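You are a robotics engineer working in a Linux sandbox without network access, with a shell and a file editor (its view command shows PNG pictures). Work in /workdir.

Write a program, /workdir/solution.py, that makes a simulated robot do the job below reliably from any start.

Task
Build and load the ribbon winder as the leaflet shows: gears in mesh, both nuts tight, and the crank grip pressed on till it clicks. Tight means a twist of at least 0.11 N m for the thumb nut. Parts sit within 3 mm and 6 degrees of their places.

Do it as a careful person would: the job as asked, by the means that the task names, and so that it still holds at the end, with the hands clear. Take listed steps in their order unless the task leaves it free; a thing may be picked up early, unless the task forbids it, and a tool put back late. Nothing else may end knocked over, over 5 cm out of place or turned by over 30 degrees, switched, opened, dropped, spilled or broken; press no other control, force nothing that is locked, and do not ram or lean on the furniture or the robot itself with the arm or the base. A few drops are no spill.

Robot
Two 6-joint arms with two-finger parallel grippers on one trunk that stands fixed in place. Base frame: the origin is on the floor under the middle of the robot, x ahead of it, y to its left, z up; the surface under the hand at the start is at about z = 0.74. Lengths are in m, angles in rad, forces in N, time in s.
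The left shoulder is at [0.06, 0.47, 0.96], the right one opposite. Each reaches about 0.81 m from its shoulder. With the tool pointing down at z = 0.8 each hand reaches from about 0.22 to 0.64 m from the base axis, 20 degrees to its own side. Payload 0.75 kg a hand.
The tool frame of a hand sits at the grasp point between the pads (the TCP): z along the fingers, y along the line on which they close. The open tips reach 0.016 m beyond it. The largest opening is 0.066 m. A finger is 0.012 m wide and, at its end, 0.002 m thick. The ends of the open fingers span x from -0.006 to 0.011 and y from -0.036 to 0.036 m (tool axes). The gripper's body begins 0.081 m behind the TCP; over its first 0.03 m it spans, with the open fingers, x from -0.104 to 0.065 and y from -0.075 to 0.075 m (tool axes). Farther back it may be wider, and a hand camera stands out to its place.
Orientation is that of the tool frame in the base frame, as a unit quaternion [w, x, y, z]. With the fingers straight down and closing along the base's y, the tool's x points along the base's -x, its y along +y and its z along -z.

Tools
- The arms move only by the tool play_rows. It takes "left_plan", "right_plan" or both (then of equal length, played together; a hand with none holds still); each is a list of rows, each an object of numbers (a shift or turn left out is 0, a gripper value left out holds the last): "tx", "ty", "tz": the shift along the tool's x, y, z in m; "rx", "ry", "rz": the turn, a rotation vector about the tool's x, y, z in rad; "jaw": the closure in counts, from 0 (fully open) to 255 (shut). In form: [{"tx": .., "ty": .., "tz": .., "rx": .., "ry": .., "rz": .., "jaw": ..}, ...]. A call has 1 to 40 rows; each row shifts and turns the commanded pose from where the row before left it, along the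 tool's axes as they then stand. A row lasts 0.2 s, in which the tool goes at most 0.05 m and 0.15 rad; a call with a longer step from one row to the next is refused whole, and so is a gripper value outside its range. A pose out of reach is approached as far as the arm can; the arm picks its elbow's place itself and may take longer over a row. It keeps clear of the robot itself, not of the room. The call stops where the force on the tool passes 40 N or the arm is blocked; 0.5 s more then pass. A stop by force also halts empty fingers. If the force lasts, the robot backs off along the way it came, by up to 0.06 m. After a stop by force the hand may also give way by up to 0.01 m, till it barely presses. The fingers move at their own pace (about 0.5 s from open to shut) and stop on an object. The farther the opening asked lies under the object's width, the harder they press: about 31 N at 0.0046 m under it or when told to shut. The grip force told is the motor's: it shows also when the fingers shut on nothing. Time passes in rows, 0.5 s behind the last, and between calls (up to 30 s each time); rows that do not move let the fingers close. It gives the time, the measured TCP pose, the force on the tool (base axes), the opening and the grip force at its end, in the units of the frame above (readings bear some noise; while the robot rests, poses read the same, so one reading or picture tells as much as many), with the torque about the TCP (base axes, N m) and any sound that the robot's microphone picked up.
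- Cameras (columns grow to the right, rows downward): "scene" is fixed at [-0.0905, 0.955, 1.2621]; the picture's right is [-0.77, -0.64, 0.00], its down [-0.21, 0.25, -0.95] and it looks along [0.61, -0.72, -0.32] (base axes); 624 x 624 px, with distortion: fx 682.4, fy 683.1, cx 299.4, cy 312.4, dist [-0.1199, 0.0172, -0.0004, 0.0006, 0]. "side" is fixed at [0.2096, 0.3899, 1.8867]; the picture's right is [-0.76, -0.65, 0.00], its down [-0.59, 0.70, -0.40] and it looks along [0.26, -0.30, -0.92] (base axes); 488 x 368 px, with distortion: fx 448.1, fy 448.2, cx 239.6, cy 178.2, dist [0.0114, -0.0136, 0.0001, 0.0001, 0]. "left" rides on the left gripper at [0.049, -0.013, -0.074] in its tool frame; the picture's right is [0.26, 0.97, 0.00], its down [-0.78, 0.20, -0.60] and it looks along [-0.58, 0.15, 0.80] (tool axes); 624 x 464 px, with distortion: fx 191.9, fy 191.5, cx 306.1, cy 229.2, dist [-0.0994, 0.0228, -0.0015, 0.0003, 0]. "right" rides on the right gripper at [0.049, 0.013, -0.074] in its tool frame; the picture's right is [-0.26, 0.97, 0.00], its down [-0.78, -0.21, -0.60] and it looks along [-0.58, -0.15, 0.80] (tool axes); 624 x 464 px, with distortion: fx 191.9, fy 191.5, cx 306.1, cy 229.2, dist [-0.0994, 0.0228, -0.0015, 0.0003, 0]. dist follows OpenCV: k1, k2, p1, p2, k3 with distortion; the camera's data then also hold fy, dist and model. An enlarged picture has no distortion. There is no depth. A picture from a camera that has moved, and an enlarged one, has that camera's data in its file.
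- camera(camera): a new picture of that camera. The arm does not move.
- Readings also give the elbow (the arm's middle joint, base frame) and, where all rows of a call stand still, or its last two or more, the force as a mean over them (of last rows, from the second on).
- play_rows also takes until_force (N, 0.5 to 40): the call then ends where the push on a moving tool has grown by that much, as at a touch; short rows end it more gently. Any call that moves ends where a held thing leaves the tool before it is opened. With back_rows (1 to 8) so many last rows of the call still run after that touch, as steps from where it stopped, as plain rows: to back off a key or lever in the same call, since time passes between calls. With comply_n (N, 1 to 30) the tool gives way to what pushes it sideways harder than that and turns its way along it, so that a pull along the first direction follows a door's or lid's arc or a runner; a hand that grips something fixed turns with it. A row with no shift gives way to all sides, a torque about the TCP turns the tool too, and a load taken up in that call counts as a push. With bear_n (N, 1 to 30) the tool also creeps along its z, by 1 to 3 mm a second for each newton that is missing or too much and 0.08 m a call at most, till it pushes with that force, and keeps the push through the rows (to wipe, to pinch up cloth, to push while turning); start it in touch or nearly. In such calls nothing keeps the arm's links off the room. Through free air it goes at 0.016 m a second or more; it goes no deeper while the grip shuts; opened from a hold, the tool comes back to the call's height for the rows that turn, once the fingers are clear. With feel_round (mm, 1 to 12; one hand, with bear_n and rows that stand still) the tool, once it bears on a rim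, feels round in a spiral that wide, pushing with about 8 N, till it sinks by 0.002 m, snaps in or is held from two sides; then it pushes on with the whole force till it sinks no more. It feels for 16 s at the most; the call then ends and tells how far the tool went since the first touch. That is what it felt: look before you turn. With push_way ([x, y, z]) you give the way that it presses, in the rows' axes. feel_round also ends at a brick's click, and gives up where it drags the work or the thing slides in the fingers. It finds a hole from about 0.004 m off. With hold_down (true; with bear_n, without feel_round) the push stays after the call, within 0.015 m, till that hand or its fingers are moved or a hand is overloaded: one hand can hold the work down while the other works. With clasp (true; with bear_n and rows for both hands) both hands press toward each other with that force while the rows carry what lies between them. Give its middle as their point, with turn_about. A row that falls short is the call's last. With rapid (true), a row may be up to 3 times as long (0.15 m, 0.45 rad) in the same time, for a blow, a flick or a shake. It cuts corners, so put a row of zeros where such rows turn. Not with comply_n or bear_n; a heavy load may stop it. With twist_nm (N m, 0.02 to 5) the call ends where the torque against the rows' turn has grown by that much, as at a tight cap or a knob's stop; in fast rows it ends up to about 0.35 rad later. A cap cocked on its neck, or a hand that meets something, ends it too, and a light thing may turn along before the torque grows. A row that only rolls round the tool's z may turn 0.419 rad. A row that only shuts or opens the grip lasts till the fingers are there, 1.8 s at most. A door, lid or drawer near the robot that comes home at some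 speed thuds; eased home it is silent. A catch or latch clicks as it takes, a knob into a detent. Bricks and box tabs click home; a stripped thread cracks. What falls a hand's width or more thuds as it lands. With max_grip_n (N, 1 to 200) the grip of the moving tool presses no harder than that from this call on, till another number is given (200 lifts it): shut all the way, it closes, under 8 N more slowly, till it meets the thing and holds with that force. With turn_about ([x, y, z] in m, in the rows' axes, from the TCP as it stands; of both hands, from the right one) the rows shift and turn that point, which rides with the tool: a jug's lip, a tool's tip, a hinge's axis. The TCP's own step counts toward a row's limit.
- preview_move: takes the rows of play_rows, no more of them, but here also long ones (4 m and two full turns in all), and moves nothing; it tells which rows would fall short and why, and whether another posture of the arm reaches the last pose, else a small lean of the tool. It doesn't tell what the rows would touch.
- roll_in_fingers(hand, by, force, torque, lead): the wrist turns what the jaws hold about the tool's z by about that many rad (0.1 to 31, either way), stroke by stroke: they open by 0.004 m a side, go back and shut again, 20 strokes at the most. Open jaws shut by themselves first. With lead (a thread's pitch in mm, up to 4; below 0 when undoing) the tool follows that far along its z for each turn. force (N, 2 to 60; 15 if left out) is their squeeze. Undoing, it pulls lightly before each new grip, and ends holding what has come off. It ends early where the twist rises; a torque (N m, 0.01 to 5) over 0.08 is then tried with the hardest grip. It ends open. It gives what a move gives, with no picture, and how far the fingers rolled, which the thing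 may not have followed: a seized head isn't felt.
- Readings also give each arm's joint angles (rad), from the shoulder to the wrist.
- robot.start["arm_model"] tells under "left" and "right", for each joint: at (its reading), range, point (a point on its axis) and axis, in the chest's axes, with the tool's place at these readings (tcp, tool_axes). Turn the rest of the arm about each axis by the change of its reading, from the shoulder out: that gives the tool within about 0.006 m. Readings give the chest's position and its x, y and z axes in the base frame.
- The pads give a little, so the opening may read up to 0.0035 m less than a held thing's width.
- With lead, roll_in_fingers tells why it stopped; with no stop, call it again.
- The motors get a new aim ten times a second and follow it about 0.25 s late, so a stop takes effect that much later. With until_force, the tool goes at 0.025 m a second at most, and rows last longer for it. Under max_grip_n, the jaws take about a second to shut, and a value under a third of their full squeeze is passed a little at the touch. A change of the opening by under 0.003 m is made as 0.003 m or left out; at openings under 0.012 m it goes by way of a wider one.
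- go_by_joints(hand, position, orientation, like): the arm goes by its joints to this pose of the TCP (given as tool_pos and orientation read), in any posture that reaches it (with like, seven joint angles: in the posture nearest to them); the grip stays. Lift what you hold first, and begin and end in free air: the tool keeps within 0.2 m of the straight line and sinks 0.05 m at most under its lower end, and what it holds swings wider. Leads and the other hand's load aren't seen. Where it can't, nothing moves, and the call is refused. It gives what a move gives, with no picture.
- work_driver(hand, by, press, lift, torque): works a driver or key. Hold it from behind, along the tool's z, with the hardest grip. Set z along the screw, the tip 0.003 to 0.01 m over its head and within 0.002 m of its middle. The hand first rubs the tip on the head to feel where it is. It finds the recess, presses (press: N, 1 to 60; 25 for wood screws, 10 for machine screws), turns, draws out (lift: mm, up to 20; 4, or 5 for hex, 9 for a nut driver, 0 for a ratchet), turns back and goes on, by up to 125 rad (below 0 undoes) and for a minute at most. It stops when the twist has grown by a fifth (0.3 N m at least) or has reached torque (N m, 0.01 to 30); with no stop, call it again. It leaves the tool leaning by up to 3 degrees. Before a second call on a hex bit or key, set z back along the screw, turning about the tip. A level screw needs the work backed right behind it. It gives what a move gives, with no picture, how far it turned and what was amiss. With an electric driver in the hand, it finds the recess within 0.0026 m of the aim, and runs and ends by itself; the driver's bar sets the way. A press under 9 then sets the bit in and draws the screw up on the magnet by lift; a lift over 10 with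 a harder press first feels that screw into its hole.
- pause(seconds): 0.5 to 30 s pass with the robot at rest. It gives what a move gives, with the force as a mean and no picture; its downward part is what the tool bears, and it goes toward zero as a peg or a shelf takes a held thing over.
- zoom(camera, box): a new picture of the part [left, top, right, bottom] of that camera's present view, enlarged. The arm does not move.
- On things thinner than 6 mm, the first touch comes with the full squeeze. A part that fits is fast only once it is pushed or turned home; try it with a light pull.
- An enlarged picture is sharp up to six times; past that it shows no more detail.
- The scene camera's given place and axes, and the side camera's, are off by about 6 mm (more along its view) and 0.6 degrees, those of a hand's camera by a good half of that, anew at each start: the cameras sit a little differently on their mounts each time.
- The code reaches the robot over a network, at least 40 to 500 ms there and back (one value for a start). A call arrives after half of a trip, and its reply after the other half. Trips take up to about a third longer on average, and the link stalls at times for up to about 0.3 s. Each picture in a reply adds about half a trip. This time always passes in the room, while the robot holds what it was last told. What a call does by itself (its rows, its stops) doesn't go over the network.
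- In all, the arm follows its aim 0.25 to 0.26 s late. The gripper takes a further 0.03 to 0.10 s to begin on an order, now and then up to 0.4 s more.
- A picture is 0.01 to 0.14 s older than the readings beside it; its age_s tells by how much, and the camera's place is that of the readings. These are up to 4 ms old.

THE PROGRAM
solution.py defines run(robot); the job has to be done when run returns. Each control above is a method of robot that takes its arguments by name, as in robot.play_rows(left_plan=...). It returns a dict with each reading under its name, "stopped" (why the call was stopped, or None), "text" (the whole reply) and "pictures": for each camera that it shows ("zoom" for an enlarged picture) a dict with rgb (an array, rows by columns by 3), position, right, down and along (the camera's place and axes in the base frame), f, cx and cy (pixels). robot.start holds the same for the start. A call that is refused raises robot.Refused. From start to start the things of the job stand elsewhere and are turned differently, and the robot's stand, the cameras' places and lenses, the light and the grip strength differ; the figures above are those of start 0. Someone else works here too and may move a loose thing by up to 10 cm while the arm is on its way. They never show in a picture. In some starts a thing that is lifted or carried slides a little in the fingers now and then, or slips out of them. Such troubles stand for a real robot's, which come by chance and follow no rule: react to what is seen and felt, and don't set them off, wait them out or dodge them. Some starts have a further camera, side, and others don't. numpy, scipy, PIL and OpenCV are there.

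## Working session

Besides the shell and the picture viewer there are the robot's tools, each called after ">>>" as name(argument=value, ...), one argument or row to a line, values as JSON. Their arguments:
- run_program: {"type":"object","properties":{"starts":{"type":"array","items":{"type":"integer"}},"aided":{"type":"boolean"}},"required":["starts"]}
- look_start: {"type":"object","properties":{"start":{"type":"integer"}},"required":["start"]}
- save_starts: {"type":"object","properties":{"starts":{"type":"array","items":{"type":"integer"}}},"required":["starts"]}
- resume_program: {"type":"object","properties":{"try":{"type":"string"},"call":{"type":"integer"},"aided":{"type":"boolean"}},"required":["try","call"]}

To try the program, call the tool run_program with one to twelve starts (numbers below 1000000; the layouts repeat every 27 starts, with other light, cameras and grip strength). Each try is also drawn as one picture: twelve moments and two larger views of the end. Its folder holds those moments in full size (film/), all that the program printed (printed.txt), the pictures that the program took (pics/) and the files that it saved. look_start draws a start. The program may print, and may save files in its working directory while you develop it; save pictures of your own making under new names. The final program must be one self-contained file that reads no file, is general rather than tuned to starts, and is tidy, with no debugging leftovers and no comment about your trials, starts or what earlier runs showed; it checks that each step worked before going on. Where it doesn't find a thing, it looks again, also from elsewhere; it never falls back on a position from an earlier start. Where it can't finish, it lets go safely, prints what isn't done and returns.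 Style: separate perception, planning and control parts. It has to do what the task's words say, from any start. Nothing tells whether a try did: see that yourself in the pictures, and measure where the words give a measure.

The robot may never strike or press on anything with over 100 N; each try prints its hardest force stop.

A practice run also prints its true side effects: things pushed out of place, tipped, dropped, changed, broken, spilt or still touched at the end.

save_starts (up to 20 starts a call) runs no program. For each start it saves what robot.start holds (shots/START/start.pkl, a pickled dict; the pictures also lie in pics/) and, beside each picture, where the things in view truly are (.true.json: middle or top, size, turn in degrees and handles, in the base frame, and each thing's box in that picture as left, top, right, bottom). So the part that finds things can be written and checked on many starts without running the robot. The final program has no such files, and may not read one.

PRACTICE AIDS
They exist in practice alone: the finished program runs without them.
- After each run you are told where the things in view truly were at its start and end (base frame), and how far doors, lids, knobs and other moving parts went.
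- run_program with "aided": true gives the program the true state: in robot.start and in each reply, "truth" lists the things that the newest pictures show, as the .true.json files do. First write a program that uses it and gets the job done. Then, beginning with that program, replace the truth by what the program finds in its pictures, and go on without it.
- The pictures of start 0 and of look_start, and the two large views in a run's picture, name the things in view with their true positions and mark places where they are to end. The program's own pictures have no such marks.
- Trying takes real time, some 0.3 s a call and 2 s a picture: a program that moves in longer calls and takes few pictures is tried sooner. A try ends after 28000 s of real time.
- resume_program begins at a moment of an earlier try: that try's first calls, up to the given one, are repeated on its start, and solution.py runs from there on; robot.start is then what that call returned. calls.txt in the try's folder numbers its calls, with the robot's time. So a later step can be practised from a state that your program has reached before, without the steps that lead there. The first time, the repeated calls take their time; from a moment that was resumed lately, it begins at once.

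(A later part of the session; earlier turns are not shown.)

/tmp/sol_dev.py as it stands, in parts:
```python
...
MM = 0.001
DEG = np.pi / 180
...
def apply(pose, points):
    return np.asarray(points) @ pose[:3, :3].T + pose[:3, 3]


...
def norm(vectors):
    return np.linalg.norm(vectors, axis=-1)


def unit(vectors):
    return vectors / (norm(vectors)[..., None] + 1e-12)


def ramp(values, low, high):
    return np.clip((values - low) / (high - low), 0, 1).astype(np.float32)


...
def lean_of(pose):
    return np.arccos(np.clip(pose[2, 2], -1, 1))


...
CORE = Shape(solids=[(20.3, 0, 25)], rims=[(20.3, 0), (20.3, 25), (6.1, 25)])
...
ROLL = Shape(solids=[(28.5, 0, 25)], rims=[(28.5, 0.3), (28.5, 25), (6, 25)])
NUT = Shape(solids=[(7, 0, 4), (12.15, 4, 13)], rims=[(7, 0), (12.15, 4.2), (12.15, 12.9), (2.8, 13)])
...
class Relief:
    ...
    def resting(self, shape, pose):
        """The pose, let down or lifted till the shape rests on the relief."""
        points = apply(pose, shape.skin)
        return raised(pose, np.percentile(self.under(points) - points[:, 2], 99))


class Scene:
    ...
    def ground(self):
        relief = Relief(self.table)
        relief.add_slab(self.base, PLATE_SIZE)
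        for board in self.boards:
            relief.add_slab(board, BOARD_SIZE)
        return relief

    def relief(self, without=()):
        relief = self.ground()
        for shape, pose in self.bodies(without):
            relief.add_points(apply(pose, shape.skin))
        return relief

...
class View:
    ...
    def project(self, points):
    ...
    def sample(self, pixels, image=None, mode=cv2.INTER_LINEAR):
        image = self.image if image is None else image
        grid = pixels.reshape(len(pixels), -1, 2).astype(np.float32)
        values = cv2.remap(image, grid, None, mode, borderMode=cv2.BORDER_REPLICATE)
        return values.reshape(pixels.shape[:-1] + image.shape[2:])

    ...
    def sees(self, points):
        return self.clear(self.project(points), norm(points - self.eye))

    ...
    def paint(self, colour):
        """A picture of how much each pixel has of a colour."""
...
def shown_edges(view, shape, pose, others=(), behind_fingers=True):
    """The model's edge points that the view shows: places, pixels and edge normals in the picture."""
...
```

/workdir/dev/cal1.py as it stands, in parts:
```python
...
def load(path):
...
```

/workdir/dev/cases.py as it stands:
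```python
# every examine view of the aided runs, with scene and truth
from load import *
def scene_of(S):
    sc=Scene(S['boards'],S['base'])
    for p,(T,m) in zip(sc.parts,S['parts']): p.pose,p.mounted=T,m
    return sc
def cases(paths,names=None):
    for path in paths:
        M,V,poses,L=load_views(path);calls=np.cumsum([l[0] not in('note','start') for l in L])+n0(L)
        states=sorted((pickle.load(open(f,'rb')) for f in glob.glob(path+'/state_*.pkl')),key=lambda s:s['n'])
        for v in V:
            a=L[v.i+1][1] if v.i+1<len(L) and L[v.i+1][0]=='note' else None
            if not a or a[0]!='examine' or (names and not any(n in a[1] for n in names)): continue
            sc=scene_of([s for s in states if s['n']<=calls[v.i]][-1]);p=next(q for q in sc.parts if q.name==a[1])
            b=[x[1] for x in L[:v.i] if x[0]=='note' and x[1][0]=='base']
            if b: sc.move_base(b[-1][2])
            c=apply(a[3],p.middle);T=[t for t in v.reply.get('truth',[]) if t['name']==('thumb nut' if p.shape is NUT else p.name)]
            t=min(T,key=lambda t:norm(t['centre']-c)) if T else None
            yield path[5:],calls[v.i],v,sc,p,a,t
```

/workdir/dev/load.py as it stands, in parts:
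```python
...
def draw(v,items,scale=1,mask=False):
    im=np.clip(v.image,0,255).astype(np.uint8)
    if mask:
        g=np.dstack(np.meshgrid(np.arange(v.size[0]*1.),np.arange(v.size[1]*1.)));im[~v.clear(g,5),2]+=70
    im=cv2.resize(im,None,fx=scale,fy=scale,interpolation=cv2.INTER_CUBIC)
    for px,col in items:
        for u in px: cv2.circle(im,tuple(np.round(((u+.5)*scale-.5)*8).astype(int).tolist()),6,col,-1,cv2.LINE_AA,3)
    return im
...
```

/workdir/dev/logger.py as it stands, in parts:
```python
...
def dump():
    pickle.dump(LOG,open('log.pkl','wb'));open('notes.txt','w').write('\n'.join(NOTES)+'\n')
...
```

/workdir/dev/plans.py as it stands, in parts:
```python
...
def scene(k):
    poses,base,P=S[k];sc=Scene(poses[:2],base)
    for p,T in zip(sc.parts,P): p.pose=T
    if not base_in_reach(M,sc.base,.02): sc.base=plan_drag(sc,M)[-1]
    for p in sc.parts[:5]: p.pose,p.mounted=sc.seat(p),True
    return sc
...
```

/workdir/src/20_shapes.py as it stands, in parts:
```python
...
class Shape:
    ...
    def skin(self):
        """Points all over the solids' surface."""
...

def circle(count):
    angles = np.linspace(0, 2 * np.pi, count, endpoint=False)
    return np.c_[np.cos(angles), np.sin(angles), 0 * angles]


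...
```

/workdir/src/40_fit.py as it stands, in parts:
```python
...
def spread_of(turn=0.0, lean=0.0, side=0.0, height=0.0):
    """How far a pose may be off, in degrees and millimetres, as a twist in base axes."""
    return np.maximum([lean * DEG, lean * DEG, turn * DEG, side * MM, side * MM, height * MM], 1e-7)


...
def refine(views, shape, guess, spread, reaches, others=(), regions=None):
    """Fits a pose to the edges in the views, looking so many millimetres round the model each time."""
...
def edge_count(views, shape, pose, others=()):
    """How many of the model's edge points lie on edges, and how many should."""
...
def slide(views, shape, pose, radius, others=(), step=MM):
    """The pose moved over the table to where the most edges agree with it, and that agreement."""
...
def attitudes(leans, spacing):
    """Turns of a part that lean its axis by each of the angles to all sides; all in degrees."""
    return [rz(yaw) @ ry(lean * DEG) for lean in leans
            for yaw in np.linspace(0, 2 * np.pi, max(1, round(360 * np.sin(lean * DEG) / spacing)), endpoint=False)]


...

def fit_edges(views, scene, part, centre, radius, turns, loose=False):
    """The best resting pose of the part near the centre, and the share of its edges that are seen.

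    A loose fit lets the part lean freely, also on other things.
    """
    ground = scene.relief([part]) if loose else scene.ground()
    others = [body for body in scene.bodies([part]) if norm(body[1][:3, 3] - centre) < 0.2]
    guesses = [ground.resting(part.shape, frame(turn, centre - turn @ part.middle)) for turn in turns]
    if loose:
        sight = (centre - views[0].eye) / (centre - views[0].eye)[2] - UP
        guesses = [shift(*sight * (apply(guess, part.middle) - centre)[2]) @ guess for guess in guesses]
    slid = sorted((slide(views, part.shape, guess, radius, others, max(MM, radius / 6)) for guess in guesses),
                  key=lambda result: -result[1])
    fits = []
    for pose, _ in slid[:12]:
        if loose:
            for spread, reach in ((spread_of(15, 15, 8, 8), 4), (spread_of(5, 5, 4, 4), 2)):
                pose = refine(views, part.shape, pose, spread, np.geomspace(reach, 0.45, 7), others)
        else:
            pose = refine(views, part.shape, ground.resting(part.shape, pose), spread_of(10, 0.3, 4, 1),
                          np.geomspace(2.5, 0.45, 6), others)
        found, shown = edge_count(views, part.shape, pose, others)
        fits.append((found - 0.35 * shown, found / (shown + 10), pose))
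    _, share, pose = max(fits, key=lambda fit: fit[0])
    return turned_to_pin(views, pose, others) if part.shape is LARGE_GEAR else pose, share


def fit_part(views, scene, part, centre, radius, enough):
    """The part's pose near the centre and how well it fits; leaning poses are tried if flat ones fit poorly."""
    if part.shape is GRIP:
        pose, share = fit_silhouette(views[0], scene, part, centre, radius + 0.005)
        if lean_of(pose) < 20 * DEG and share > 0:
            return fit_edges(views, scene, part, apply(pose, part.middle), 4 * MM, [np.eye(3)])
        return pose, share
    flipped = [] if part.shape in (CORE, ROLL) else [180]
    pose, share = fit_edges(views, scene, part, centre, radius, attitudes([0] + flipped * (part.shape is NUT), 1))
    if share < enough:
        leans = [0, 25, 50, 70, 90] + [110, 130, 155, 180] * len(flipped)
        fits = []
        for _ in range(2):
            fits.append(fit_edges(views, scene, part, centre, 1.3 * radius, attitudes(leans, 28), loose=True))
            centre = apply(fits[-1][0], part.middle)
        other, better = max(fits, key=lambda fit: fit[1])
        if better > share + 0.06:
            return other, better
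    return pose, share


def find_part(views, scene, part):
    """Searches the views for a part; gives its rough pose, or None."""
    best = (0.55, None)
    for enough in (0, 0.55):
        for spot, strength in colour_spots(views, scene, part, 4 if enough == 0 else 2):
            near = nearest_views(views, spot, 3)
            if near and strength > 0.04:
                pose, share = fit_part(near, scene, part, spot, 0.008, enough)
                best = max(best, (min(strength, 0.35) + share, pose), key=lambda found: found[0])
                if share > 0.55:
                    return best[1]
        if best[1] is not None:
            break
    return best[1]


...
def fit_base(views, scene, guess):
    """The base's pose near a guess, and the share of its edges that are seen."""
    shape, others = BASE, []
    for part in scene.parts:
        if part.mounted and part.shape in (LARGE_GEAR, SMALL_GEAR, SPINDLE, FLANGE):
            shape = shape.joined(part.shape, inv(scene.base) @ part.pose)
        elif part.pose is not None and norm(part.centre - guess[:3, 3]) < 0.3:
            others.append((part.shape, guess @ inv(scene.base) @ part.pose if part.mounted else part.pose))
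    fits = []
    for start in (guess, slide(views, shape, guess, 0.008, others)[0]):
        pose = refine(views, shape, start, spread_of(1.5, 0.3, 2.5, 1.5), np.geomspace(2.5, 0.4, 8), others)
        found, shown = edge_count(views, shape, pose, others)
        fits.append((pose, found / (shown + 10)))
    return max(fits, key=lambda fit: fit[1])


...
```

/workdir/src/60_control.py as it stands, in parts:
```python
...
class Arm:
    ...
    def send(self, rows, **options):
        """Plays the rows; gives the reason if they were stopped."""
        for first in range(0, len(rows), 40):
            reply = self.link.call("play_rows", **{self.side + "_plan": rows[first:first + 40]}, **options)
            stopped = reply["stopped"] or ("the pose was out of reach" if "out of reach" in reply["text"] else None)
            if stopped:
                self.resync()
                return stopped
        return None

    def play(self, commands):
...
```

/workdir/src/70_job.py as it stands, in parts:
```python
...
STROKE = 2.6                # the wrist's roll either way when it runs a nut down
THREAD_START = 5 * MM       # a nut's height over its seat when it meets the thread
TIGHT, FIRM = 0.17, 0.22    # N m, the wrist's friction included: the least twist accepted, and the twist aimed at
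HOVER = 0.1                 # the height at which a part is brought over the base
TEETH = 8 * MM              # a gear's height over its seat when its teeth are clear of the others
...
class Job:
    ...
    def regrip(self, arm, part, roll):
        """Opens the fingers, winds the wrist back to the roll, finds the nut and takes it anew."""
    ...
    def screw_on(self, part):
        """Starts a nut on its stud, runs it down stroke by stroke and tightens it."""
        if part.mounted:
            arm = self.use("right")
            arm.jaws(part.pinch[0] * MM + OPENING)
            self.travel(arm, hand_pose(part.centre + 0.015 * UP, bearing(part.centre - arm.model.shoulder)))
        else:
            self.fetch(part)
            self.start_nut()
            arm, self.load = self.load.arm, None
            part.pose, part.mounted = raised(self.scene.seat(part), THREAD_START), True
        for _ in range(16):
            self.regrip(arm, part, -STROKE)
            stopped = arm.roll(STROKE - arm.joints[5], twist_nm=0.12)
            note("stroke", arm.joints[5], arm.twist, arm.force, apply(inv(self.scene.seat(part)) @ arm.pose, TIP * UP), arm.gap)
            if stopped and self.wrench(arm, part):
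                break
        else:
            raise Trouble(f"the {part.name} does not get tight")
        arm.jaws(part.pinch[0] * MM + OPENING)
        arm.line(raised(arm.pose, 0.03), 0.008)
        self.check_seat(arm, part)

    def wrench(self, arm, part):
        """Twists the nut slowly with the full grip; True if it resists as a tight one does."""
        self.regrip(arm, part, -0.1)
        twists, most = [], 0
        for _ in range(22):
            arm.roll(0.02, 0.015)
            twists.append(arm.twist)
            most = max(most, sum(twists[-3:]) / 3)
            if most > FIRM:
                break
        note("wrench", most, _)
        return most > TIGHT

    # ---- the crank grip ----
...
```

```bash
cd /workdir && python - <<'E'
def sub(f,a,b):
    f='src/'+f;s=open(f).read();assert s.count(a)==1,(f,a,s.count(a));open(f,'w').write(s.replace(a,b))
sub('70_job.py','''        for _ in range(16):
            self.regrip(arm, part, -STROKE)
''','''        twists = []
        for _ in range(16):
            self.regrip(arm, part, -STROKE)
''')
sub('70_job.py','''            if stopped and self.wrench(arm, part):
                break
''','''            if stopped:
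                twists.append(self.wrench(arm, part))
                if twists[-1] > FIRM or sum(twist > TIGHT for twist in twists) > 1:
                    break
''')
sub('70_job.py','''"""Twists the nut slowly with the full grip; True if it resists as a tight one does."""''','''"""Twists the nut slowly with the full grip; gives the greatest twist that it bore."""''')
sub('70_job.py','        return most > TIGHT\n','        return most\n')
sub('70_job.py','''TIGHT, FIRM = 0.17, 0.22    # N m, the wrist's friction included: the least twist accepted, and the twist aimed at
''','''FIRM = 0.21                 # N m with the wrist's friction: the twist aimed at for a nut
TIGHT = 0.145               # the twist that will do, if reached twice, where the fingers slip sooner
''')
E
cat > dev/t.py <<'E'
from cases import *
C=[]
for name,n,v,sc,p,a,t in cases(sorted(glob.glob('runs/03[89]_*')+glob.glob('runs/04[125]_*')),['nut']):
    if len(a)>4 or t is None: continue
    pose=a[3];fl=(pose-sc.relief([p]).resting(p.shape,pose))[2,3]/MM
    if a[2]>.3 and (lean_of(pose)>.1 or t.get('tilt') or a[2]<.55): print(name,n,a[2],'lean %.0f'%(lean_of(pose)/DEG),'true',t.get('tilt'),'float %.1f'%fl,(apply(pose,p.middle)-t['centre'])/MM);C.append((name,n,v,sc,p,a,t))
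    elif a[2]>.3 and len(C)%3==0 and name[-1] in '24': C.append((name,n,v,sc,p,a,t))
for c in C: c[2].reply={k:x for k,x in c[2].reply.items() if k!='pictures'}
pickle.dump(C,open('/tmp/nutcases.pkl','wb'));print(len(C))
E
python dev/t.py
```

```text
038_start10 340 0.77 lean 38 true 38 float -0.3 [ 3.84  0.22 -2.57]
038_start6 235 0.53 lean 136 true 0 float -1.3 [-69.75  81.94   8.36]
038_start7 360 0.66 lean 132 true 56 float 3.7 [-20.36 -20.83  18.88]
038_start7 378 0.72 lean 57 true 56 float -0.4 [-2.37 -5.37 -0.14]
038_start7 381 0.66 lean 54 true 56 float -1.2 [-1.04 -6.05 -1.8 ]
041_start15 229 0.6 lean 134 true 0 float -1.2 [-5.68  1.7   6.66]
045_start115 331 0.59 lean 131 true 56 float -0.8 [-9.8  -1.    8.13]
045_start115 347 0.46 lean 30 true 34 float -5.4 [-10.2   -4.9    3.81]
045_start115 365 0.46 lean 124 true 13 float -1.8 [-44.36  -5.09  10.3 ]
045_start115 382 0.69 lean 12 true 13 float -0.4 [-1.94 -6.96 -1.34]
045_start115 385 0.68 lean 11 true 13 float -0.2 [-2.38 -6.58 -1.21]
045_start118 405 0.77 lean 38 true 38 float 0.1 [ 3.58  0.31 -1.24]
13
```

```bash
cd /workdir && cat > dev/t.py <<'E'
from cases import *
C=pickle.load(open('/tmp/nutcases.pkl','rb'));ims=[]
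for name,n,v,sc,p,a,t in C:
    if (name,n) in (('041_start15',229),('045_start115',331),('045_start115',347),('045_start115',365),('038_start7',360),('038_start6',235)):
        im=draw(v,[(shown_edges(v,NUT,a[3])[1],(255,0,0))]);ims.append(cv2.resize(im,(468,348)))
cv2.imwrite('/tmp/a.png',np.vstack([np.hstack(ims[:3]),np.hstack(ims[3:])])[...,::-1])
E
python dev/t.py
```

```text
(no output)
```

View /tmp/a.png

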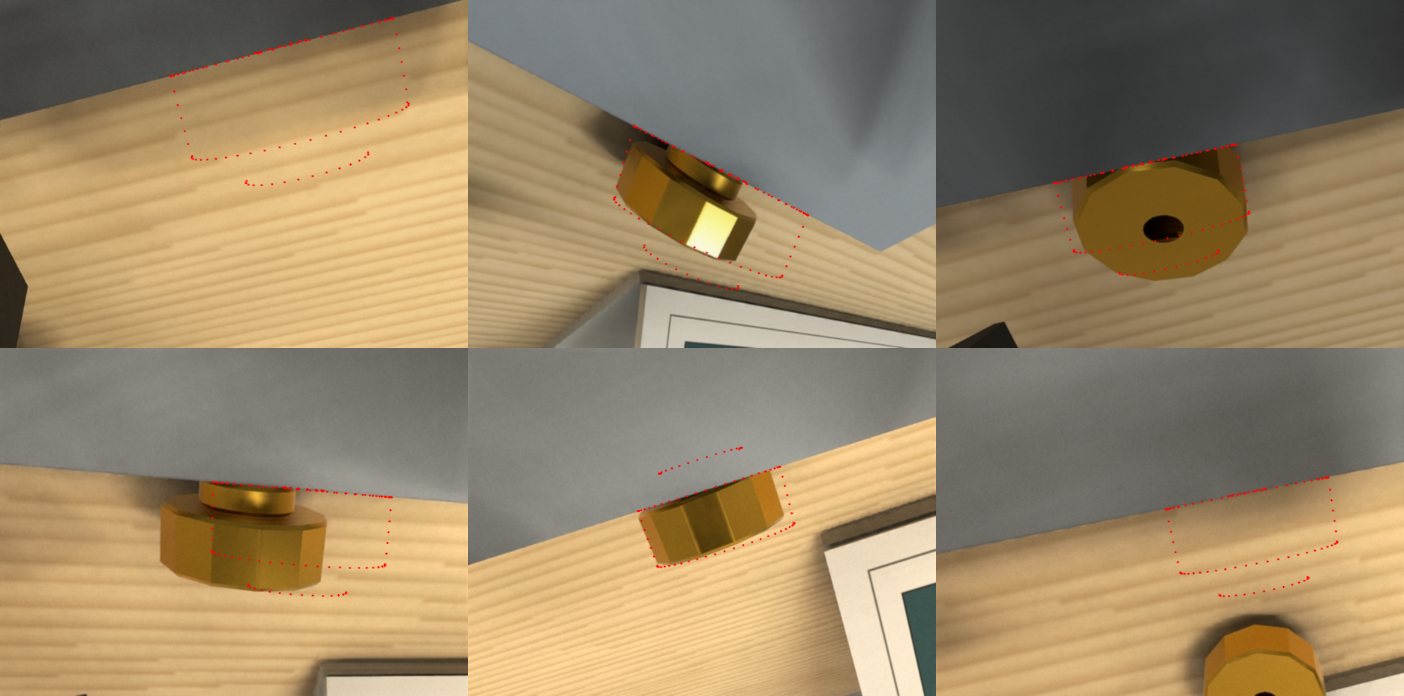

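```bash
cd /workdir && python - <<'E'
def sub(f,a,b):
    f='src/'+f;s=open(f).read();assert s.count(a)==1,(f,a,s.count(a));open(f,'w').write(s.replace(a,b))
sub('20_shapes.py','''def circle(count):''','''class Thinned:
    """A shape whose edges count once where they hide one another, as a rim seen edge-on does."""

    def __init__(self, shape):
        self.shape = shape

    def edges(self, eye):
        points, tangents = self.shape.edges(eye)
        places = unit(points - eye) * norm(eye)
        crowd = (norm(places[:, None] - places) < 0.6 * self.shape.step).sum(1)
        keep = np.diff(np.floor(np.cumsum(1 / crowd)), prepend=0) > 0
        return points[keep], tangents[keep]


def circle(count):''')
sub('40_fit.py','''def fit_edges(views, scene, part, centre, radius, turns, loose=False):''','''def colour_share(view, part, pose, paint):
    """From 0 to 1, whether the view has enough of the part's colour where the part would be."""
    points = apply(pose, part.shape.skin[::3])
    shown = view.sees(points)
    if part.colour in ("white", "black") or not shown.any():
        return 1.0
    return float(ramp(view.sample(view.project(points[shown]), paint).mean(), 0.1, 0.55))


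def fit_edges(views, scene, part, centre, radius, turns, loose=False):''')
sub('40_fit.py','''    ground = scene.relief([part]) if loose else scene.ground()
''','''    ground, shape = (scene.relief([part]), Thinned(part.shape)) if loose else (scene.ground(), part.shape)
''')
sub('40_fit.py','slid = sorted((slide(views, part.shape, guess,','slid = sorted((slide(views, shape, guess,')
sub('40_fit.py','''    fits = []
    for pose, _ in slid[:12]:''','''    fits, paint = [], views[0].paint(part.colour)
    for pose, _ in slid[:12]:''')
sub('40_fit.py','pose = refine(views, part.shape, pose, spread, np.geomspace(reach, 0.45, 7), others)','pose = refine(views, shape, pose, spread, np.geomspace(reach, 0.45, 7), others)')
sub('40_fit.py','pose = refine(views, part.shape, ground.resting(part.shape, pose), spread_of(10, 0.3, 4, 1),','pose = refine(views, shape, ground.resting(part.shape, pose), spread_of(10, 0.3, 4, 1),')
sub('40_fit.py','''        found, shown = edge_count(views, part.shape, pose, others)
        fits.append((found - 0.35''','''        found, shown = edge_count(views, shape, pose, others)
        if loose:
            found *= colour_share(views[0], part, pose, paint)
        fits.append((found - 0.35''')
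E
cat > dev/t.py <<'E'
from cases import *
C=pickle.load(open('/tmp/nutcases.pkl','rb'));ims=[];rng=np.random.default_rng(0)
for name,n,v,sc,p,a,t in C:
    out=[]
    for c in (apply(a[3],p.middle),np.array(t['centre'])+[-2*MM,-4*MM,0]+rng.normal(0,3*MM,3)):
        t0=time.time();pose,sh=fit_part([v],sc,p,c,.009,.6)
        out.append('%.2f l%.0f %s fill %.2f %.0fs'%(sh,lean_of(pose)/DEG,((apply(pose,p.middle)-t['centre'])/MM).round(),v.sample(v.project(apply(pose,NUT.skin)),v.paint('yellow')).mean(),time.time()-t0))
    print(name,n,'true',t.get('tilt'),'|',' | '.join(out))
E
python dev/t.py
```

```text
038_start10 340 true 38 | 0.75 l38 [ 4.  0. -3.] fill 0.82 1s | 0.76 l38 [ 4.  0. -2.] fill 0.81 1s
038_start6 235 true 0 | 0.11 l0 [-67.  89.  10.] fill 0.00 1s | 0.00 l0 [-11. -15.   0.] fill 0.00 1s
038_start7 360 true 56 | 0.21 l0 [-11. -19.   9.] fill 0.41 1s | 0.54 l52 [ 1.  0. -3.] fill 0.63 1s
038_start7 378 true 56 | 0.70 l54 [-1. -4. -4.] fill 0.80 1s | 0.70 l54 [-1. -4. -4.] fill 0.80 1s
038_start7 381 true 56 | 0.62 l57 [-2. -6. -2.] fill 0.70 1s | 0.59 l50 [-1. -6. -1.] fill 0.89 1s
041_start15 229 true 0 | 0.41 l177 [-1.  1.  2.] fill 0.73 1s | 0.51 l3 [-1.  1. -1.] fill 0.67 1s
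045_start112 235 true 0 | 0.69 l0 [-0.  3. -1.] fill 0.77 0s | 0.69 l0 [-0.  3. -1.] fill 0.77 0s
045_start115 331 true 56 | 0.61 l50 [-3. -7.  0.] fill 0.64 1s | 0.61 l50 [-3. -7.  0.] fill 0.64 1s
045_start115 347 true 34 | 0.31 l0 [-12.  -1.  12.] fill 0.47 1s | 0.42 l29 [-3. -7.  0.] fill 0.43 1s
045_start115 365 true 13 | 0.45 l26 [-9. -9.  3.] fill 0.76 1s | 0.65 l172 [ 3. -7. -5.] fill 0.87 1s
045_start115 382 true 13 | 0.68 l12 [-1. -7. -2.] fill 0.89 1s | 0.68 l12 [-1. -7. -2.] fill 0.89 1s
045_start115 385 true 13 | 0.58 l169 [-2. -7.  2.] fill 0.85 1s | 0.69 l12 [-2. -6. -1.] fill 0.89 1s
045_start118 405 true 38 | 0.74 l37 [ 4.  0. -1.] fill 0.81 1s | 0.74 l37 [ 4.  0. -1.] fill 0.81 1s
```

```bash
cd /workdir && python - <<'E'
import re
s=open('src/40_fit.py').read()
a=s.index("    flipped = [] if part.shape in (CORE, ROLL) else [180]");b=s.index("def find_part")
s=s[:a]+'''    pose, share = fit_edges(views, scene, part, centre, radius, attitudes([0, 180] if part.shape is NUT else [0], 1))
    groups = [(0, 25, 50, 70, 90)] + ([] if part.shape in (CORE, ROLL) else [(110, 130, 155, 180)])
    for leans in groups if share < enough else ():
        fits, middle = [], centre
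        for _ in range(2):
            fits.append(fit_edges(views, scene, part, middle, 1.3 * radius, attitudes(leans, 28), loose=True))
            middle = apply(fits[-1][0], part.middle)
        other, better = max(fits, key=lambda fit: fit[1])
        if better > share + 0.06:
            pose, share = other, better
    return pose, share


'''+s[b:]
open('src/40_fit.py','w').write(s)
E
python dev/t.py; cat > dev/t2.py <<'E'
from cases import *
# all other logged close looks with a poor flat fit: old against new
for name,n,v,sc,p,a,t in cases(sorted(glob.glob('runs/039_*')+glob.glob('runs/04[1245]_*')),['gear','spindle','core','flange','roll']):
    if len(a)>4 or t is None or a[2]>=.6 or p.shape is NUT: continue
    c=apply(a[3],p.middle);pose,sh=fit_part([v],sc,p,c,.009,.6)
    print(name,n,p.name,'old %.2f l%.0f'%(a[2],lean_of(a[3])/DEG),'new %.2f l%.0f'%(sh,lean_of(pose)/DEG),'true',t.get('tilt'),((apply(pose,p.middle)-t['centre'])/MM).round())
E
python dev/t2.py
```

```text
038_start10 340 true 38 | 0.76 l38 [ 4.  0. -2.] fill 0.81 2s | 0.76 l38 [ 4.  0. -3.] fill 0.81 2s
038_start6 235 true 0 | 0.11 l0 [-67.  89.  10.] fill 0.00 2s | 0.00 l0 [-11. -15.   0.] fill 0.00 1s
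038_start7 360 true 56 | 0.27 l75 [-10. -18.   9.] fill 0.46 2s | 0.47 l50 [-3. -5.  1.] fill 0.49 2s
038_start7 378 true 56 | 0.70 l54 [-1. -4. -4.] fill 0.80 2s | 0.70 l54 [-1. -4. -4.] fill 0.80 2s
038_start7 381 true 56 | 0.62 l57 [-2. -6. -2.] fill 0.70 2s | 0.59 l50 [-1. -6. -1.] fill 0.89 2s
041_start15 229 true 0 | 0.51 l3 [-1.  1. -1.] fill 0.67 2s | 0.52 l3 [-1.  1. -1.] fill 0.67 2s
045_start112 235 true 0 | 0.69 l0 [-0.  3. -1.] fill 0.77 0s | 0.69 l0 [-0.  3. -1.] fill 0.77 0s
045_start115 331 true 56 | 0.61 l50 [-3. -7.  0.] fill 0.64 2s | 0.61 l50 [-3. -7.  0.] fill 0.64 2s
045_start115 347 true 34 | 0.31 l0 [-12.  -1.  12.] fill 0.47 2s | 0.42 l29 [-3. -7.  0.] fill 0.43 2s
045_start115 365 true 13 | 0.45 l26 [-9. -9.  3.] fill 0.76 2s | 0.66 l9 [ 2. -6. -6.] fill 0.90 2s
045_start115 382 true 13 | 0.68 l12 [-1. -7. -2.] fill 0.89 2s | 0.68 l12 [-1. -7. -2.] fill 0.89 2s
045_start115 385 true 13 | 0.68 l11 [-2. -7. -1.] fill 0.89 2s | 0.70 l11 [-2. -7. -1.] fill 0.90 2s
045_start118 405 true 38 | 0.74 l37 [ 4.  0. -1.] fill 0.81 2s | 0.74 l37 [ 4.  0. -1.] fill 0.81 2s
039_start11 58 large gear old 0.54 l0 new 0.54 l0 true 0 [ 3. -3.  2.]
039_start8 55 large gear old 0.55 l0 new 0.56 l0 true 0 [-6.  3.  1.]
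039_start9 179 empty core old 0.58 l0 new 0.58 l0 true 0 [-10.   4.  -1.]
041_start12 241 top flange old 0.57 l0 new 0.61 l0 true 0 [0. 3. 1.]
041_start13 53 large gear old 0.58 l0 new 0.57 l0 true 0 [ 0. -2. -1.]
041_start13 187 top flange old 0.58 l0 new 0.70 l180 true 0 [  3.  -2. -11.]
041_start14 163 empty core old 0.59 l0 new 0.59 l0 true 0 [-5.  4.  0.]
041_start15 56 large gear old 0.56 l0 new 0.56 l0 true 0 [-1.  1.  0.]
041_start15 158 empty core old 0.55 l0 new 0.53 l0 true 0 [-2.  1. -1.]
042_start1 72 large gear old 0.58 l0 new 0.58 l0 true 0 [-6. -4.  1.]
042_start1 182 empty core old 0.52 l0 new 0.60 l1 true 0 [-1. -3.  0.]
042_start18 57 large gear old 0.59 l0 new 0.59 l0 true 0 [4. 2. 4.]
042_start18 122 geared spindle old 0.54 l0 new 0.64 l124 true 0 [  5.   2. -11.]
042_start18 187 top flange old 0.59 l0 new 0.62 l0 true 0 [2. 2. 2.]
042_start19 58 large gear old 0.57 l0 new 0.55 l0 true 0 [-4. -4.  0.]
042_start19 153 empty core old 0.59 l0 new 0.59 l0 true 0 [-1. -4. -0.]Traceback (most recent call last):
  File "/workdir/dev/t2.py", line 3, in <module>
    for name,n,v,sc,p,a,t in cases(sorted(glob.glob('runs/039_*')+glob.glob('runs/04[1245]_*')),['gear','spindle','core','flange','roll']):
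                             ~~~~~^^^^^^^^^^^^^^^^^^^^^^^^^^^^^^^^^^^^^^^^^^^^^^^^^^^^^^^^^^^^^^^^^^^^^^^^^^^^^^^^^^^^^^^^^^^^^^^^^^^^^^^^
  File "/workdir/dev/cases.py", line 14, in cases
    sc=scene_of([s for s in states if s['n']<=calls[v.i]][-1]);p=next(q for q in sc.parts if q.name==a[1])
                ~~~~~~~~~~~~~~~~~~~~~~~~~~~~~~~~~~~~~~~~~^^^^
IndexError: list index out of range
```

```bash
cd /workdir; ls; wc -l src/*; cat dev/t2.py; cat src/40_fit.py
```

```text
dev
pics
runs
shots
solution.py
src
start0
   121 src/00_head.py
   134 src/10_arm.py
   237 src/20_shapes.py
   104 src/25_scene.py
   155 src/30_view.py
   133 src/35_calib.py
   351 src/40_fit.py
   363 src/50_plan.py
   222 src/60_control.py
   570 src/70_job.py
  2390 total
from cases import *
# all other logged close looks with a poor flat fit: old against new
for name,n,v,sc,p,a,t in cases(sorted(glob.glob('runs/039_*')+glob.glob('runs/04[1245]_*')),['gear','spindle','core','flange','roll']):
    if len(a)>4 or t is None or a[2]>=.6 or p.shape is NUT: continue
    c=apply(a[3],p.middle);pose,sh=fit_part([v],sc,p,c,.009,.6)
    print(name,n,p.name,'old %.2f l%.0f'%(a[2],lean_of(a[3])/DEG),'new %.2f l%.0f'%(sh,lean_of(pose)/DEG),'true',t.get('tilt'),((apply(pose,p.middle)-t['centre'])/MM).round())

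# ======================================================================================
# Perception: poses of things
# ======================================================================================

def spread_of(turn=0.0, lean=0.0, side=0.0, height=0.0):
    """How far a pose may be off, in degrees and millimetres, as a twist in base axes."""
    return np.maximum([lean * DEG, lean * DEG, turn * DEG, side * MM, side * MM, height * MM], 1e-7)


def pixels_per_metre(view, pose):
    return view.focal[0] / norm(pose[:3, 3] - view.eye)


def refine(views, shape, guess, spread, reaches, others=(), regions=None):
    """Fits a pose to the edges in the views, looking so many millimetres round the model each time."""
    pose = guess
    for reach in reaches:
        matrix = np.diag(spread ** -2.0)
        vector = matrix @ twist_between(pose, guess)
        for view, region in zip(views, regions or itertools.repeat(None)):
            pixels = max(1.5, reach * MM * pixels_per_metre(view, pose))
            matches = match_edges(view, shape, pose, pixels, others, region)
            own_matrix, own_vector = matches.normal_equations(max(0.6, pixels / 3))
            matrix, vector = matrix + own_matrix / 3, vector + own_vector / 3
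        pose = twisted(pose, np.linalg.solve(matrix, vector))
    return pose


def edge_count(views, shape, pose, others=()):
    """How many of the model's edge points lie on edges, and how many should."""
    found = shown = 0
    for view in views:
        pixels = max(0.6, 0.25 * MM * pixels_per_metre(view, pose))
        matches = match_edges(view, shape, pose, 3 * pixels, others)
        found, shown = found + matches.support(pixels), shown + len(matches.misses)
    return found, shown


def slide(views, shape, pose, radius, others=(), step=MM):
    """The pose moved over the table to where the most edges agree with it, and that agreement."""
    offsets = ground_grid(0, step, ((-radius, radius + step / 2),) * 2).reshape(-1, 3)
    merit = np.zeros(len(offsets))
    for view in views:
        points, _, normals = shown_edges(view, shape, pose, others)
        if len(points):
            pixels = view.project(points + offsets[:, None])
            across = sum(view.sample(pixels, gradient) * normal[:, None]
                         for gradient, normal in zip(view.gradients, normals.T))
            merit += (np.minimum(norm(across) / 3, 1) - 0.35).sum(1)
    return shift(*offsets[merit.argmax()]) @ pose, merit.max()


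def colour_spots(views, scene, part, count):
    """The likeliest places of a part's colour that no known thing accounts for, each with its strength.

    Beyond the boards only places amid bare ground count, so that the leaflet's drawings do not.
    """
    step, (radius, height) = 0.003, np.array(part.blob) * MM
    grid = ground_grid(0, step, SEARCH_AREA)
    grid[..., 2] = scene.ground().under(grid) + height
    total, wood, weights = np.zeros((3,) + grid.shape[:2], np.float32)
    for view in views:
        pixels, distance = view.project(grid), norm(grid - view.eye)
        weight = view.clear(pixels, distance) * view.sample(pixels, view.uncovered(scene.bodies([part])))
        weight = weight * (view.eye[2] - grid[..., 2]).clip(0) ** 2 / distance ** 4
        total += weight * view.sample(pixels, view.paint(part.colour))
        wood += weight * view.sample(pixels, view.paint("wood"))
        weights += weight
    seen = np.float32(weights > 0.5)
    mean = seen * total / (weights + 1e-9)
    inner, outer = (disc(size, step).astype(np.float32) for size in (radius, 0.006))
    around = cv2.filter2D(mean, -1, outer) / (cv2.filter2D(seen, -1, outer) + 1e-3)
    around[cv2.filter2D(seen, -1, outer) < 3] = np.nan
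    ring = np.rint(circle(12)[:, :2] * (radius + 0.012) / step).astype(int)
    level = np.sort(np.nan_to_num([np.roll(around, cell, (0, 1)) for cell in ring], nan=-9), 0)[-4]
    cover = cv2.filter2D(seen, -1, inner)
    strength = (cv2.filter2D(mean, -1, inner) - level * cover) / inner.sum()
    strength *= (level > -9) & (cover > 0.5 * inner.sum())
    bare = np.maximum(wood / (weights + 1e-9), grid[..., 2] > scene.table + height + 0.012)
    amid_bare = np.mean([np.roll(bare, cell, (0, 1)) for cell in np.vstack([ring, ring * 3 // 2])], 0) > 0.75
    strength *= scene.holds(grid) | scene.holds(grid, 0.22) & amid_bare
    for place in part.missed_at:
        strength[norm(grid[..., :2] - place[:2]) < radius + 0.01] *= 0.6
    spots = []
    for _ in range(count):
        best = np.unravel_index(strength.argmax(), strength.shape)
        spots.append((grid[best], strength[best]))
        strength[norm(grid[..., :2] - grid[best][:2]) < 1.5 * radius + 0.005] = 0
    return spots


def nearest_views(views, point, count):
    shown = [view for view in views if view.sees(point[None])[0]]
    return sorted(shown, key=lambda view: norm(point - view.eye) / view.focal[0])[:count]


def attitudes(leans, spacing):
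    """Turns of a part that lean its axis by each of the angles to all sides; all in degrees."""
    return [rz(yaw) @ ry(lean * DEG) for lean in leans
            for yaw in np.linspace(0, 2 * np.pi, max(1, round(360 * np.sin(lean * DEG) / spacing)), endpoint=False)]


def turned_to_pin(views, gear, others=()):
    """The large gear's pose, turned about its axis till the pin's edges agree with those on the gear's smooth face."""
    merits = []
    turns = [gear @ frame(rz(angle)) for angle in np.arange(0, 360, 2) * DEG]
    for pose in turns:
        merits.append(0)
        for view in views:
            points, pixels, normals = shown_edges(view, PIN, pose @ shift(PIN_X * MM, 0, 0), [(HUB, gear), *others])
            local, eye = apply(inv(gear), points), apply(inv(gear), view.eye)
            behind = norm((local + (local - eye) * (local[:, 2:] - 8 * MM) / (eye[2] - local[:, 2:]))[:, :2])
            on_face = behind < 25.5 * MM
            if on_face.any():
                across = sum(view.sample(pixels[on_face], gradient) * normal[:, None]
                             for gradient, normal in zip(view.gradients, normals[on_face].T))
                merits[-1] += (np.minimum(norm(across) / 1.5, 1) - 0.45).sum()
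    return turns[np.argmax(merits)]


class Patch:
    """The largest patch of a part's colour that a view shows within a radius of a point."""

    def __init__(self, view, colour, others, point, radius):
        self.view, self.rays = view, np.zeros((0, 3))
        self.tolerance = max(0.25 * MM, 0.6 / pixels_per_metre(view, shift(*point)))
        pixels = np.dstack(np.meshgrid(*(np.arange(0.0, size) for size in view.size)))
        free = np.float32(view.uncovered(others) * view.clear(pixels, 1))
        labels = np.float32(cv2.connectedComponents(np.uint8(view.paint(colour) * free > 0.5))[1])
        ball = point + radius * np.vstack([BALL * share for share in np.linspace(0, 1, 9)])
        near = np.int32(view.sample(view.project(ball), labels, cv2.INTER_NEAREST))
        if near.any():
            patch = np.uint8(labels == np.bincount(near[near > 0]).argmax())
            border = max(cv2.findContours(patch, cv2.RETR_EXTERNAL, cv2.CHAIN_APPROX_NONE)[0], key=len)[:, 0]
            self.room = cv2.fillPoly(1 - free, [border], 1)
            outward = unit((np.roll(border, -2, 0) - np.roll(border, 2, 0)) @ [[0, 1], [-1, 0]])
            edge = (border + outward * view.focal[0] / 430)[view.sample(border + 3 * outward, free) > 0.9]
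            if len(edge) > 10:
                self.rays = view.rays(edge[::len(edge) // 70 + 1]) @ view.pose[:3, :3].T

    def misses(self, shape, pose):
        """How far the patch's outline lies from the shape's, in tolerances."""
        return shape.passing(apply(inv(pose), self.view.eye), self.rays @ pose[:3, :3]) / self.tolerance

    def agreement(self, shape, pose):
        """From 0 to 1, how well the shape fills the patch and stays inside it."""
        inside = self.view.sample(self.view.project(apply(pose, shape.skin)), self.room).mean()
        return np.exp(-0.5 * self.misses(shape, pose) ** 2).mean() * inside


def fit_silhouette(view, scene, part, centre, radius):
    """The resting pose in which a turned part's silhouette is its patch of colour, and how well they agree."""
    ground, shape, centred = scene.relief([part]), part.shape, shift(*-part.middle)
    patch = Patch(view, part.colour, [body for body in scene.bodies([part]) if body[0] is not BASE], centre, radius)
    if not len(patch.rays):
        return shift(*centre), 0
    skin = shape.skin[::5]
    halves = skin[:, 2] < part.middle[2], skin[:, 2] >= part.middle[2]

    def errors(twist, start, weights):
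        pose = twisted(start, twist) @ centred
        points = apply(pose, skin)
        first, second = ((points[half, 2] - ground.under(points[half])).min() / MM for half in halves)
        unpropped = (first - second) * (abs(pose[2, 2]) < 0.85)
        return np.r_[patch.misses(shape, pose), np.repeat([min(first, second), unpropped], weights)]

    sight = patch.rays.mean(0)
    middles = [view.eye + sight * (scene.table + height * MM - view.eye[2]) / sight[2] for height in (7, 14, 21, 28)]
    starts = [frame(turn, middle) for turn in attitudes((0, 65, 89, 115), 30) for middle in middles]
    starts = sorted(starts, key=lambda start: np.minimum(abs(errors(np.zeros(6), start, 1)), 12).sum())[:3]
    poses = []
    for start in starts + [start @ frame(ry(np.pi)) for start in starts]:
        twist = np.zeros(6)
        for loss, scale, weights in (("soft_l1", 3, 2), ("cauchy", 1.5, (4, 20))):
            twist = optimize.least_squares(errors, twist, args=(start, weights), loss=loss, f_scale=scale,
                                           x_scale=spread_of(1, 1, 0.4, 0.4), max_nfev=12).x
        poses.append(twisted(start, twist) @ centred)
    return max(((pose, patch.agreement(shape, pose)) for pose in poses), key=lambda fit: fit[1])


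def colour_share(view, part, pose, paint):
    """From 0 to 1, whether the view has enough of the part's colour where the part would be."""
    points = apply(pose, part.shape.skin[::3])
    shown = view.sees(points)
    if part.colour in ("white", "black") or not shown.any():
        return 1.0
    return float(ramp(view.sample(view.project(points[shown]), paint).mean(), 0.1, 0.55))


def fit_edges(views, scene, part, centre, radius, turns, loose=False):
    """The best resting pose of the part near the centre, and the share of its edges that are seen.

    A loose fit lets the part lean freely, also on other things.
    """
    ground, shape = (scene.relief([part]), Thinned(part.shape)) if loose else (scene.ground(), part.shape)
    others = [body for body in scene.bodies([part]) if norm(body[1][:3, 3] - centre) < 0.2]
    guesses = [ground.resting(part.shape, frame(turn, centre - turn @ part.middle)) for turn in turns]
    if loose:
        sight = (centre - views[0].eye) / (centre - views[0].eye)[2] - UP
        guesses = [shift(*sight * (apply(guess, part.middle) - centre)[2]) @ guess for guess in guesses]
    slid = sorted((slide(views, shape, guess, radius, others, max(MM, radius / 6)) for guess in guesses),
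                  key=lambda result: -result[1])
    fits, paint = [], views[0].paint(part.colour)
    for pose, _ in slid[:12]:
        if loose:
            for spread, reach in ((spread_of(15, 15, 8, 8), 4), (spread_of(5, 5, 4, 4), 2)):
                pose = refine(views, shape, pose, spread, np.geomspace(reach, 0.45, 7), others)
        else:
            pose = refine(views, shape, ground.resting(part.shape, pose), spread_of(10, 0.3, 4, 1),
                          np.geomspace(2.5, 0.45, 6), others)
        found, shown = edge_count(views, shape, pose, others)
        if loose:
            found *= colour_share(views[0], part, pose, paint)
        fits.append((found - 0.35 * shown, found / (shown + 10), pose))
    _, share, pose = max(fits, key=lambda fit: fit[0])
    return turned_to_pin(views, pose, others) if part.shape is LARGE_GEAR else pose, share


def fit_part(views, scene, part, centre, radius, enough):
    """The part's pose near the centre and how well it fits; leaning poses are tried if flat ones fit poorly."""
    if part.shape is GRIP:
        pose, share = fit_silhouette(views[0], scene, part, centre, radius + 0.005)
        if lean_of(pose) < 20 * DEG and share > 0:
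            return fit_edges(views, scene, part, apply(pose, part.middle), 4 * MM, [np.eye(3)])
        return pose, share
    pose, share = fit_edges(views, scene, part, centre, radius, attitudes([0, 180] if part.shape is NUT else [0], 1))
    groups = [(0, 25, 50, 70, 90)] + ([] if part.shape in (CORE, ROLL) else [(110, 130, 155, 180)])
    for leans in groups if share < enough else ():
        fits, middle = [], centre
        for _ in range(2):
            fits.append(fit_edges(views, scene, part, middle, 1.3 * radius, attitudes(leans, 28), loose=True))
            middle = apply(fits[-1][0], part.middle)
        other, better = max(fits, key=lambda fit: fit[1])
        if better > share + 0.06:
            pose, share = other, better
    return pose, share


def find_part(views, scene, part):
    """Searches the views for a part; gives its rough pose, or None."""
    best = (0.55, None)
    for enough in (0, 0.55):
        for spot, strength in colour_spots(views, scene, part, 4 if enough == 0 else 2):
            near = nearest_views(views, spot, 3)
            if near and strength > 0.04:
                pose, share = fit_part(near, scene, part, spot, 0.008, enough)
                best = max(best, (min(strength, 0.35) + share, pose), key=lambda found: found[0])
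                if share > 0.55:
                    return best[1]
        if best[1] is not None:
            break
    return best[1]


def read_scene(views, boards, plate):
    """The scene with the base turned the right way and with each part that the views show."""
    turned = (plate @ frame(rz(yaw)) for yaw in (0, np.pi))
    scene = Scene(boards, max(turned, key=lambda pose: edge_count(views, BASE, pose)[0]))
    for part in sorted(scene.parts, key=lambda part: -part.blob[0]):
        part.pose = find_part(views, scene, part)
    return scene


def examine(views, scene, part):
    """The part's exact pose from close pictures of its supposed place; None if it isn't there."""
    if part.mounted:
        pose, share = fit_on_post(views[0], scene, part)
        return pose if share > 0.35 else None
    pose, share = fit_part(views, scene, part, part.centre, 0.009, 0.6)
    note("examine", part.name, round(share, 2), pose)
    return pose if share > 0.42 else None


def fit_held(view, part, held):
    """The pose of a held part in the tool's frame, and the share of its edges that are seen."""
    shape = squashed_core(view.gap, held[1]) if part.shape is CORE else part.shape

    def fitted(guess, reach):
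        spread = spread_of(1, 1.5 * reach, reach, 0.7 * reach)
        pose = refine([view], shape, view.tool @ guess, spread, np.geomspace(reach, 0.4, 7))
        found, shown = edge_count([view], shape, pose)
        return inv(view.tool) @ pose, found / (shown + 10)

    first = fitted(held, 1.5)
    if first[1] > 0.55:
        return first
    down, pivot = -UP @ view.tool[:3, :3], shift(*PINCH)
    slid = [shift(*(down * drop * MM)) @ pivot @ frame(ry(turn * DEG)) @ inv(pivot) @ held
            for drop in (-3, 0, 3, 6, 10, 14) for turn in (0, -12, 12, -25, 25)]
    best = max((fitted(guess, 3) for guess in slid), key=lambda fit: fit[1])
    return best if best[1] > first[1] + 0.05 else first


def fit_on_post(view, scene, part):
    """The pose of a part that is somewhere on its post, and the share of its edges that are seen."""
    seat, others = scene.seat(part), [body for body in scene.bodies([part]) if body[0] is not BASE]
    guesses = [slide([view], part.shape, raised(seat, height), 0.4 * MM, others, 0.4 * MM)
               for height in np.arange(-2 * MM, part.rise + 2 * MM, MM)]
    pose = refine([view], part.shape, max(guesses, key=lambda guess: guess[1])[0], spread_of(0, 1, 0.1, 2),
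                  np.geomspace(1.2, 0.4, 5), others)
    found, shown = edge_count([view], part.shape, pose, others)
    return turned_to_pin([view], pose) if part.shape is LARGE_GEAR else pose, found / (shown + 10)


def fit_nut(view, scene, nut):
    """The pose of a nut on its stud, which may have been pushed aside, and the share of its edges that are seen."""
    others, fits = [body for body in scene.bodies([nut]) if body[0] is not BASE], []
    for height in (-3 * MM, 0, 3 * MM):
        guess, _ = slide([view], NUT, raised(nut.pose, height), 0.012, others)
        pose = refine([view], NUT, guess, spread_of(0, 0.5, 3, 3), np.geomspace(2, 0.4, 7), others)
        found, shown = edge_count([view], NUT, pose, others)
        fits.append((pose, found / (shown + 10)))
    return max(fits, key=lambda fit: fit[1])


def fit_pin(views, scene, gear):
    """The pose of the mounted large gear, turned exactly as its pin shows."""
    others = [body for body in scene.bodies([gear]) if body[0] is not BASE]
    return turned_to_pin(views, gear.pose, others)


def fit_base(views, scene, guess):
    """The base's pose near a guess, and the share of its edges that are seen."""
    shape, others = BASE, []
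    for part in scene.parts:
        if part.mounted and part.shape in (LARGE_GEAR, SMALL_GEAR, SPINDLE, FLANGE):
            shape = shape.joined(part.shape, inv(scene.base) @ part.pose)
        elif part.pose is not None and norm(part.centre - guess[:3, 3]) < 0.3:
            others.append((part.shape, guess @ inv(scene.base) @ part.pose if part.mounted else part.pose))
    fits = []
    for start in (guess, slide(views, shape, guess, 0.008, others)[0]):
        pose = refine(views, shape, start, spread_of(1.5, 0.3, 2.5, 1.5), np.geomspace(2.5, 0.4, 8), others)
        found, shown = edge_count(views, shape, pose, others)
        fits.append((pose, found / (shown + 10)))
    return max(fits, key=lambda fit: fit[1])


def find_base(views, scene):
    """Like fit_base, for a base that may have been moved or turned a good way."""
    regions = [surface_regions(view) for view in views]
    level = frame(rz(yaw_of(scene.base)), (*scene.base[:2, 3], scene.table))
    guesses = [level @ frame(rz(turn * DEG)) for turn in (0, -20, 20)]
    anywhere = guess_slab(views, regions, PLATE, PLATE_SIZE, np.arange(0, 180, 6) * DEG)
    anywhere[2, 3] = scene.table
    fits = []
    for guess in guesses + [anywhere, anywhere @ frame(rz(np.pi))]:
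        guess = refine(views, PLATE, guess, spread_of(20, 0, 30, 0), np.geomspace(25, 1.5, 9),
                       regions=[region[PLATE] for region in regions])
        fits.append(fit_base(views, scene, guess))
    return max(fits, key=lambda fit: fit[1])
```

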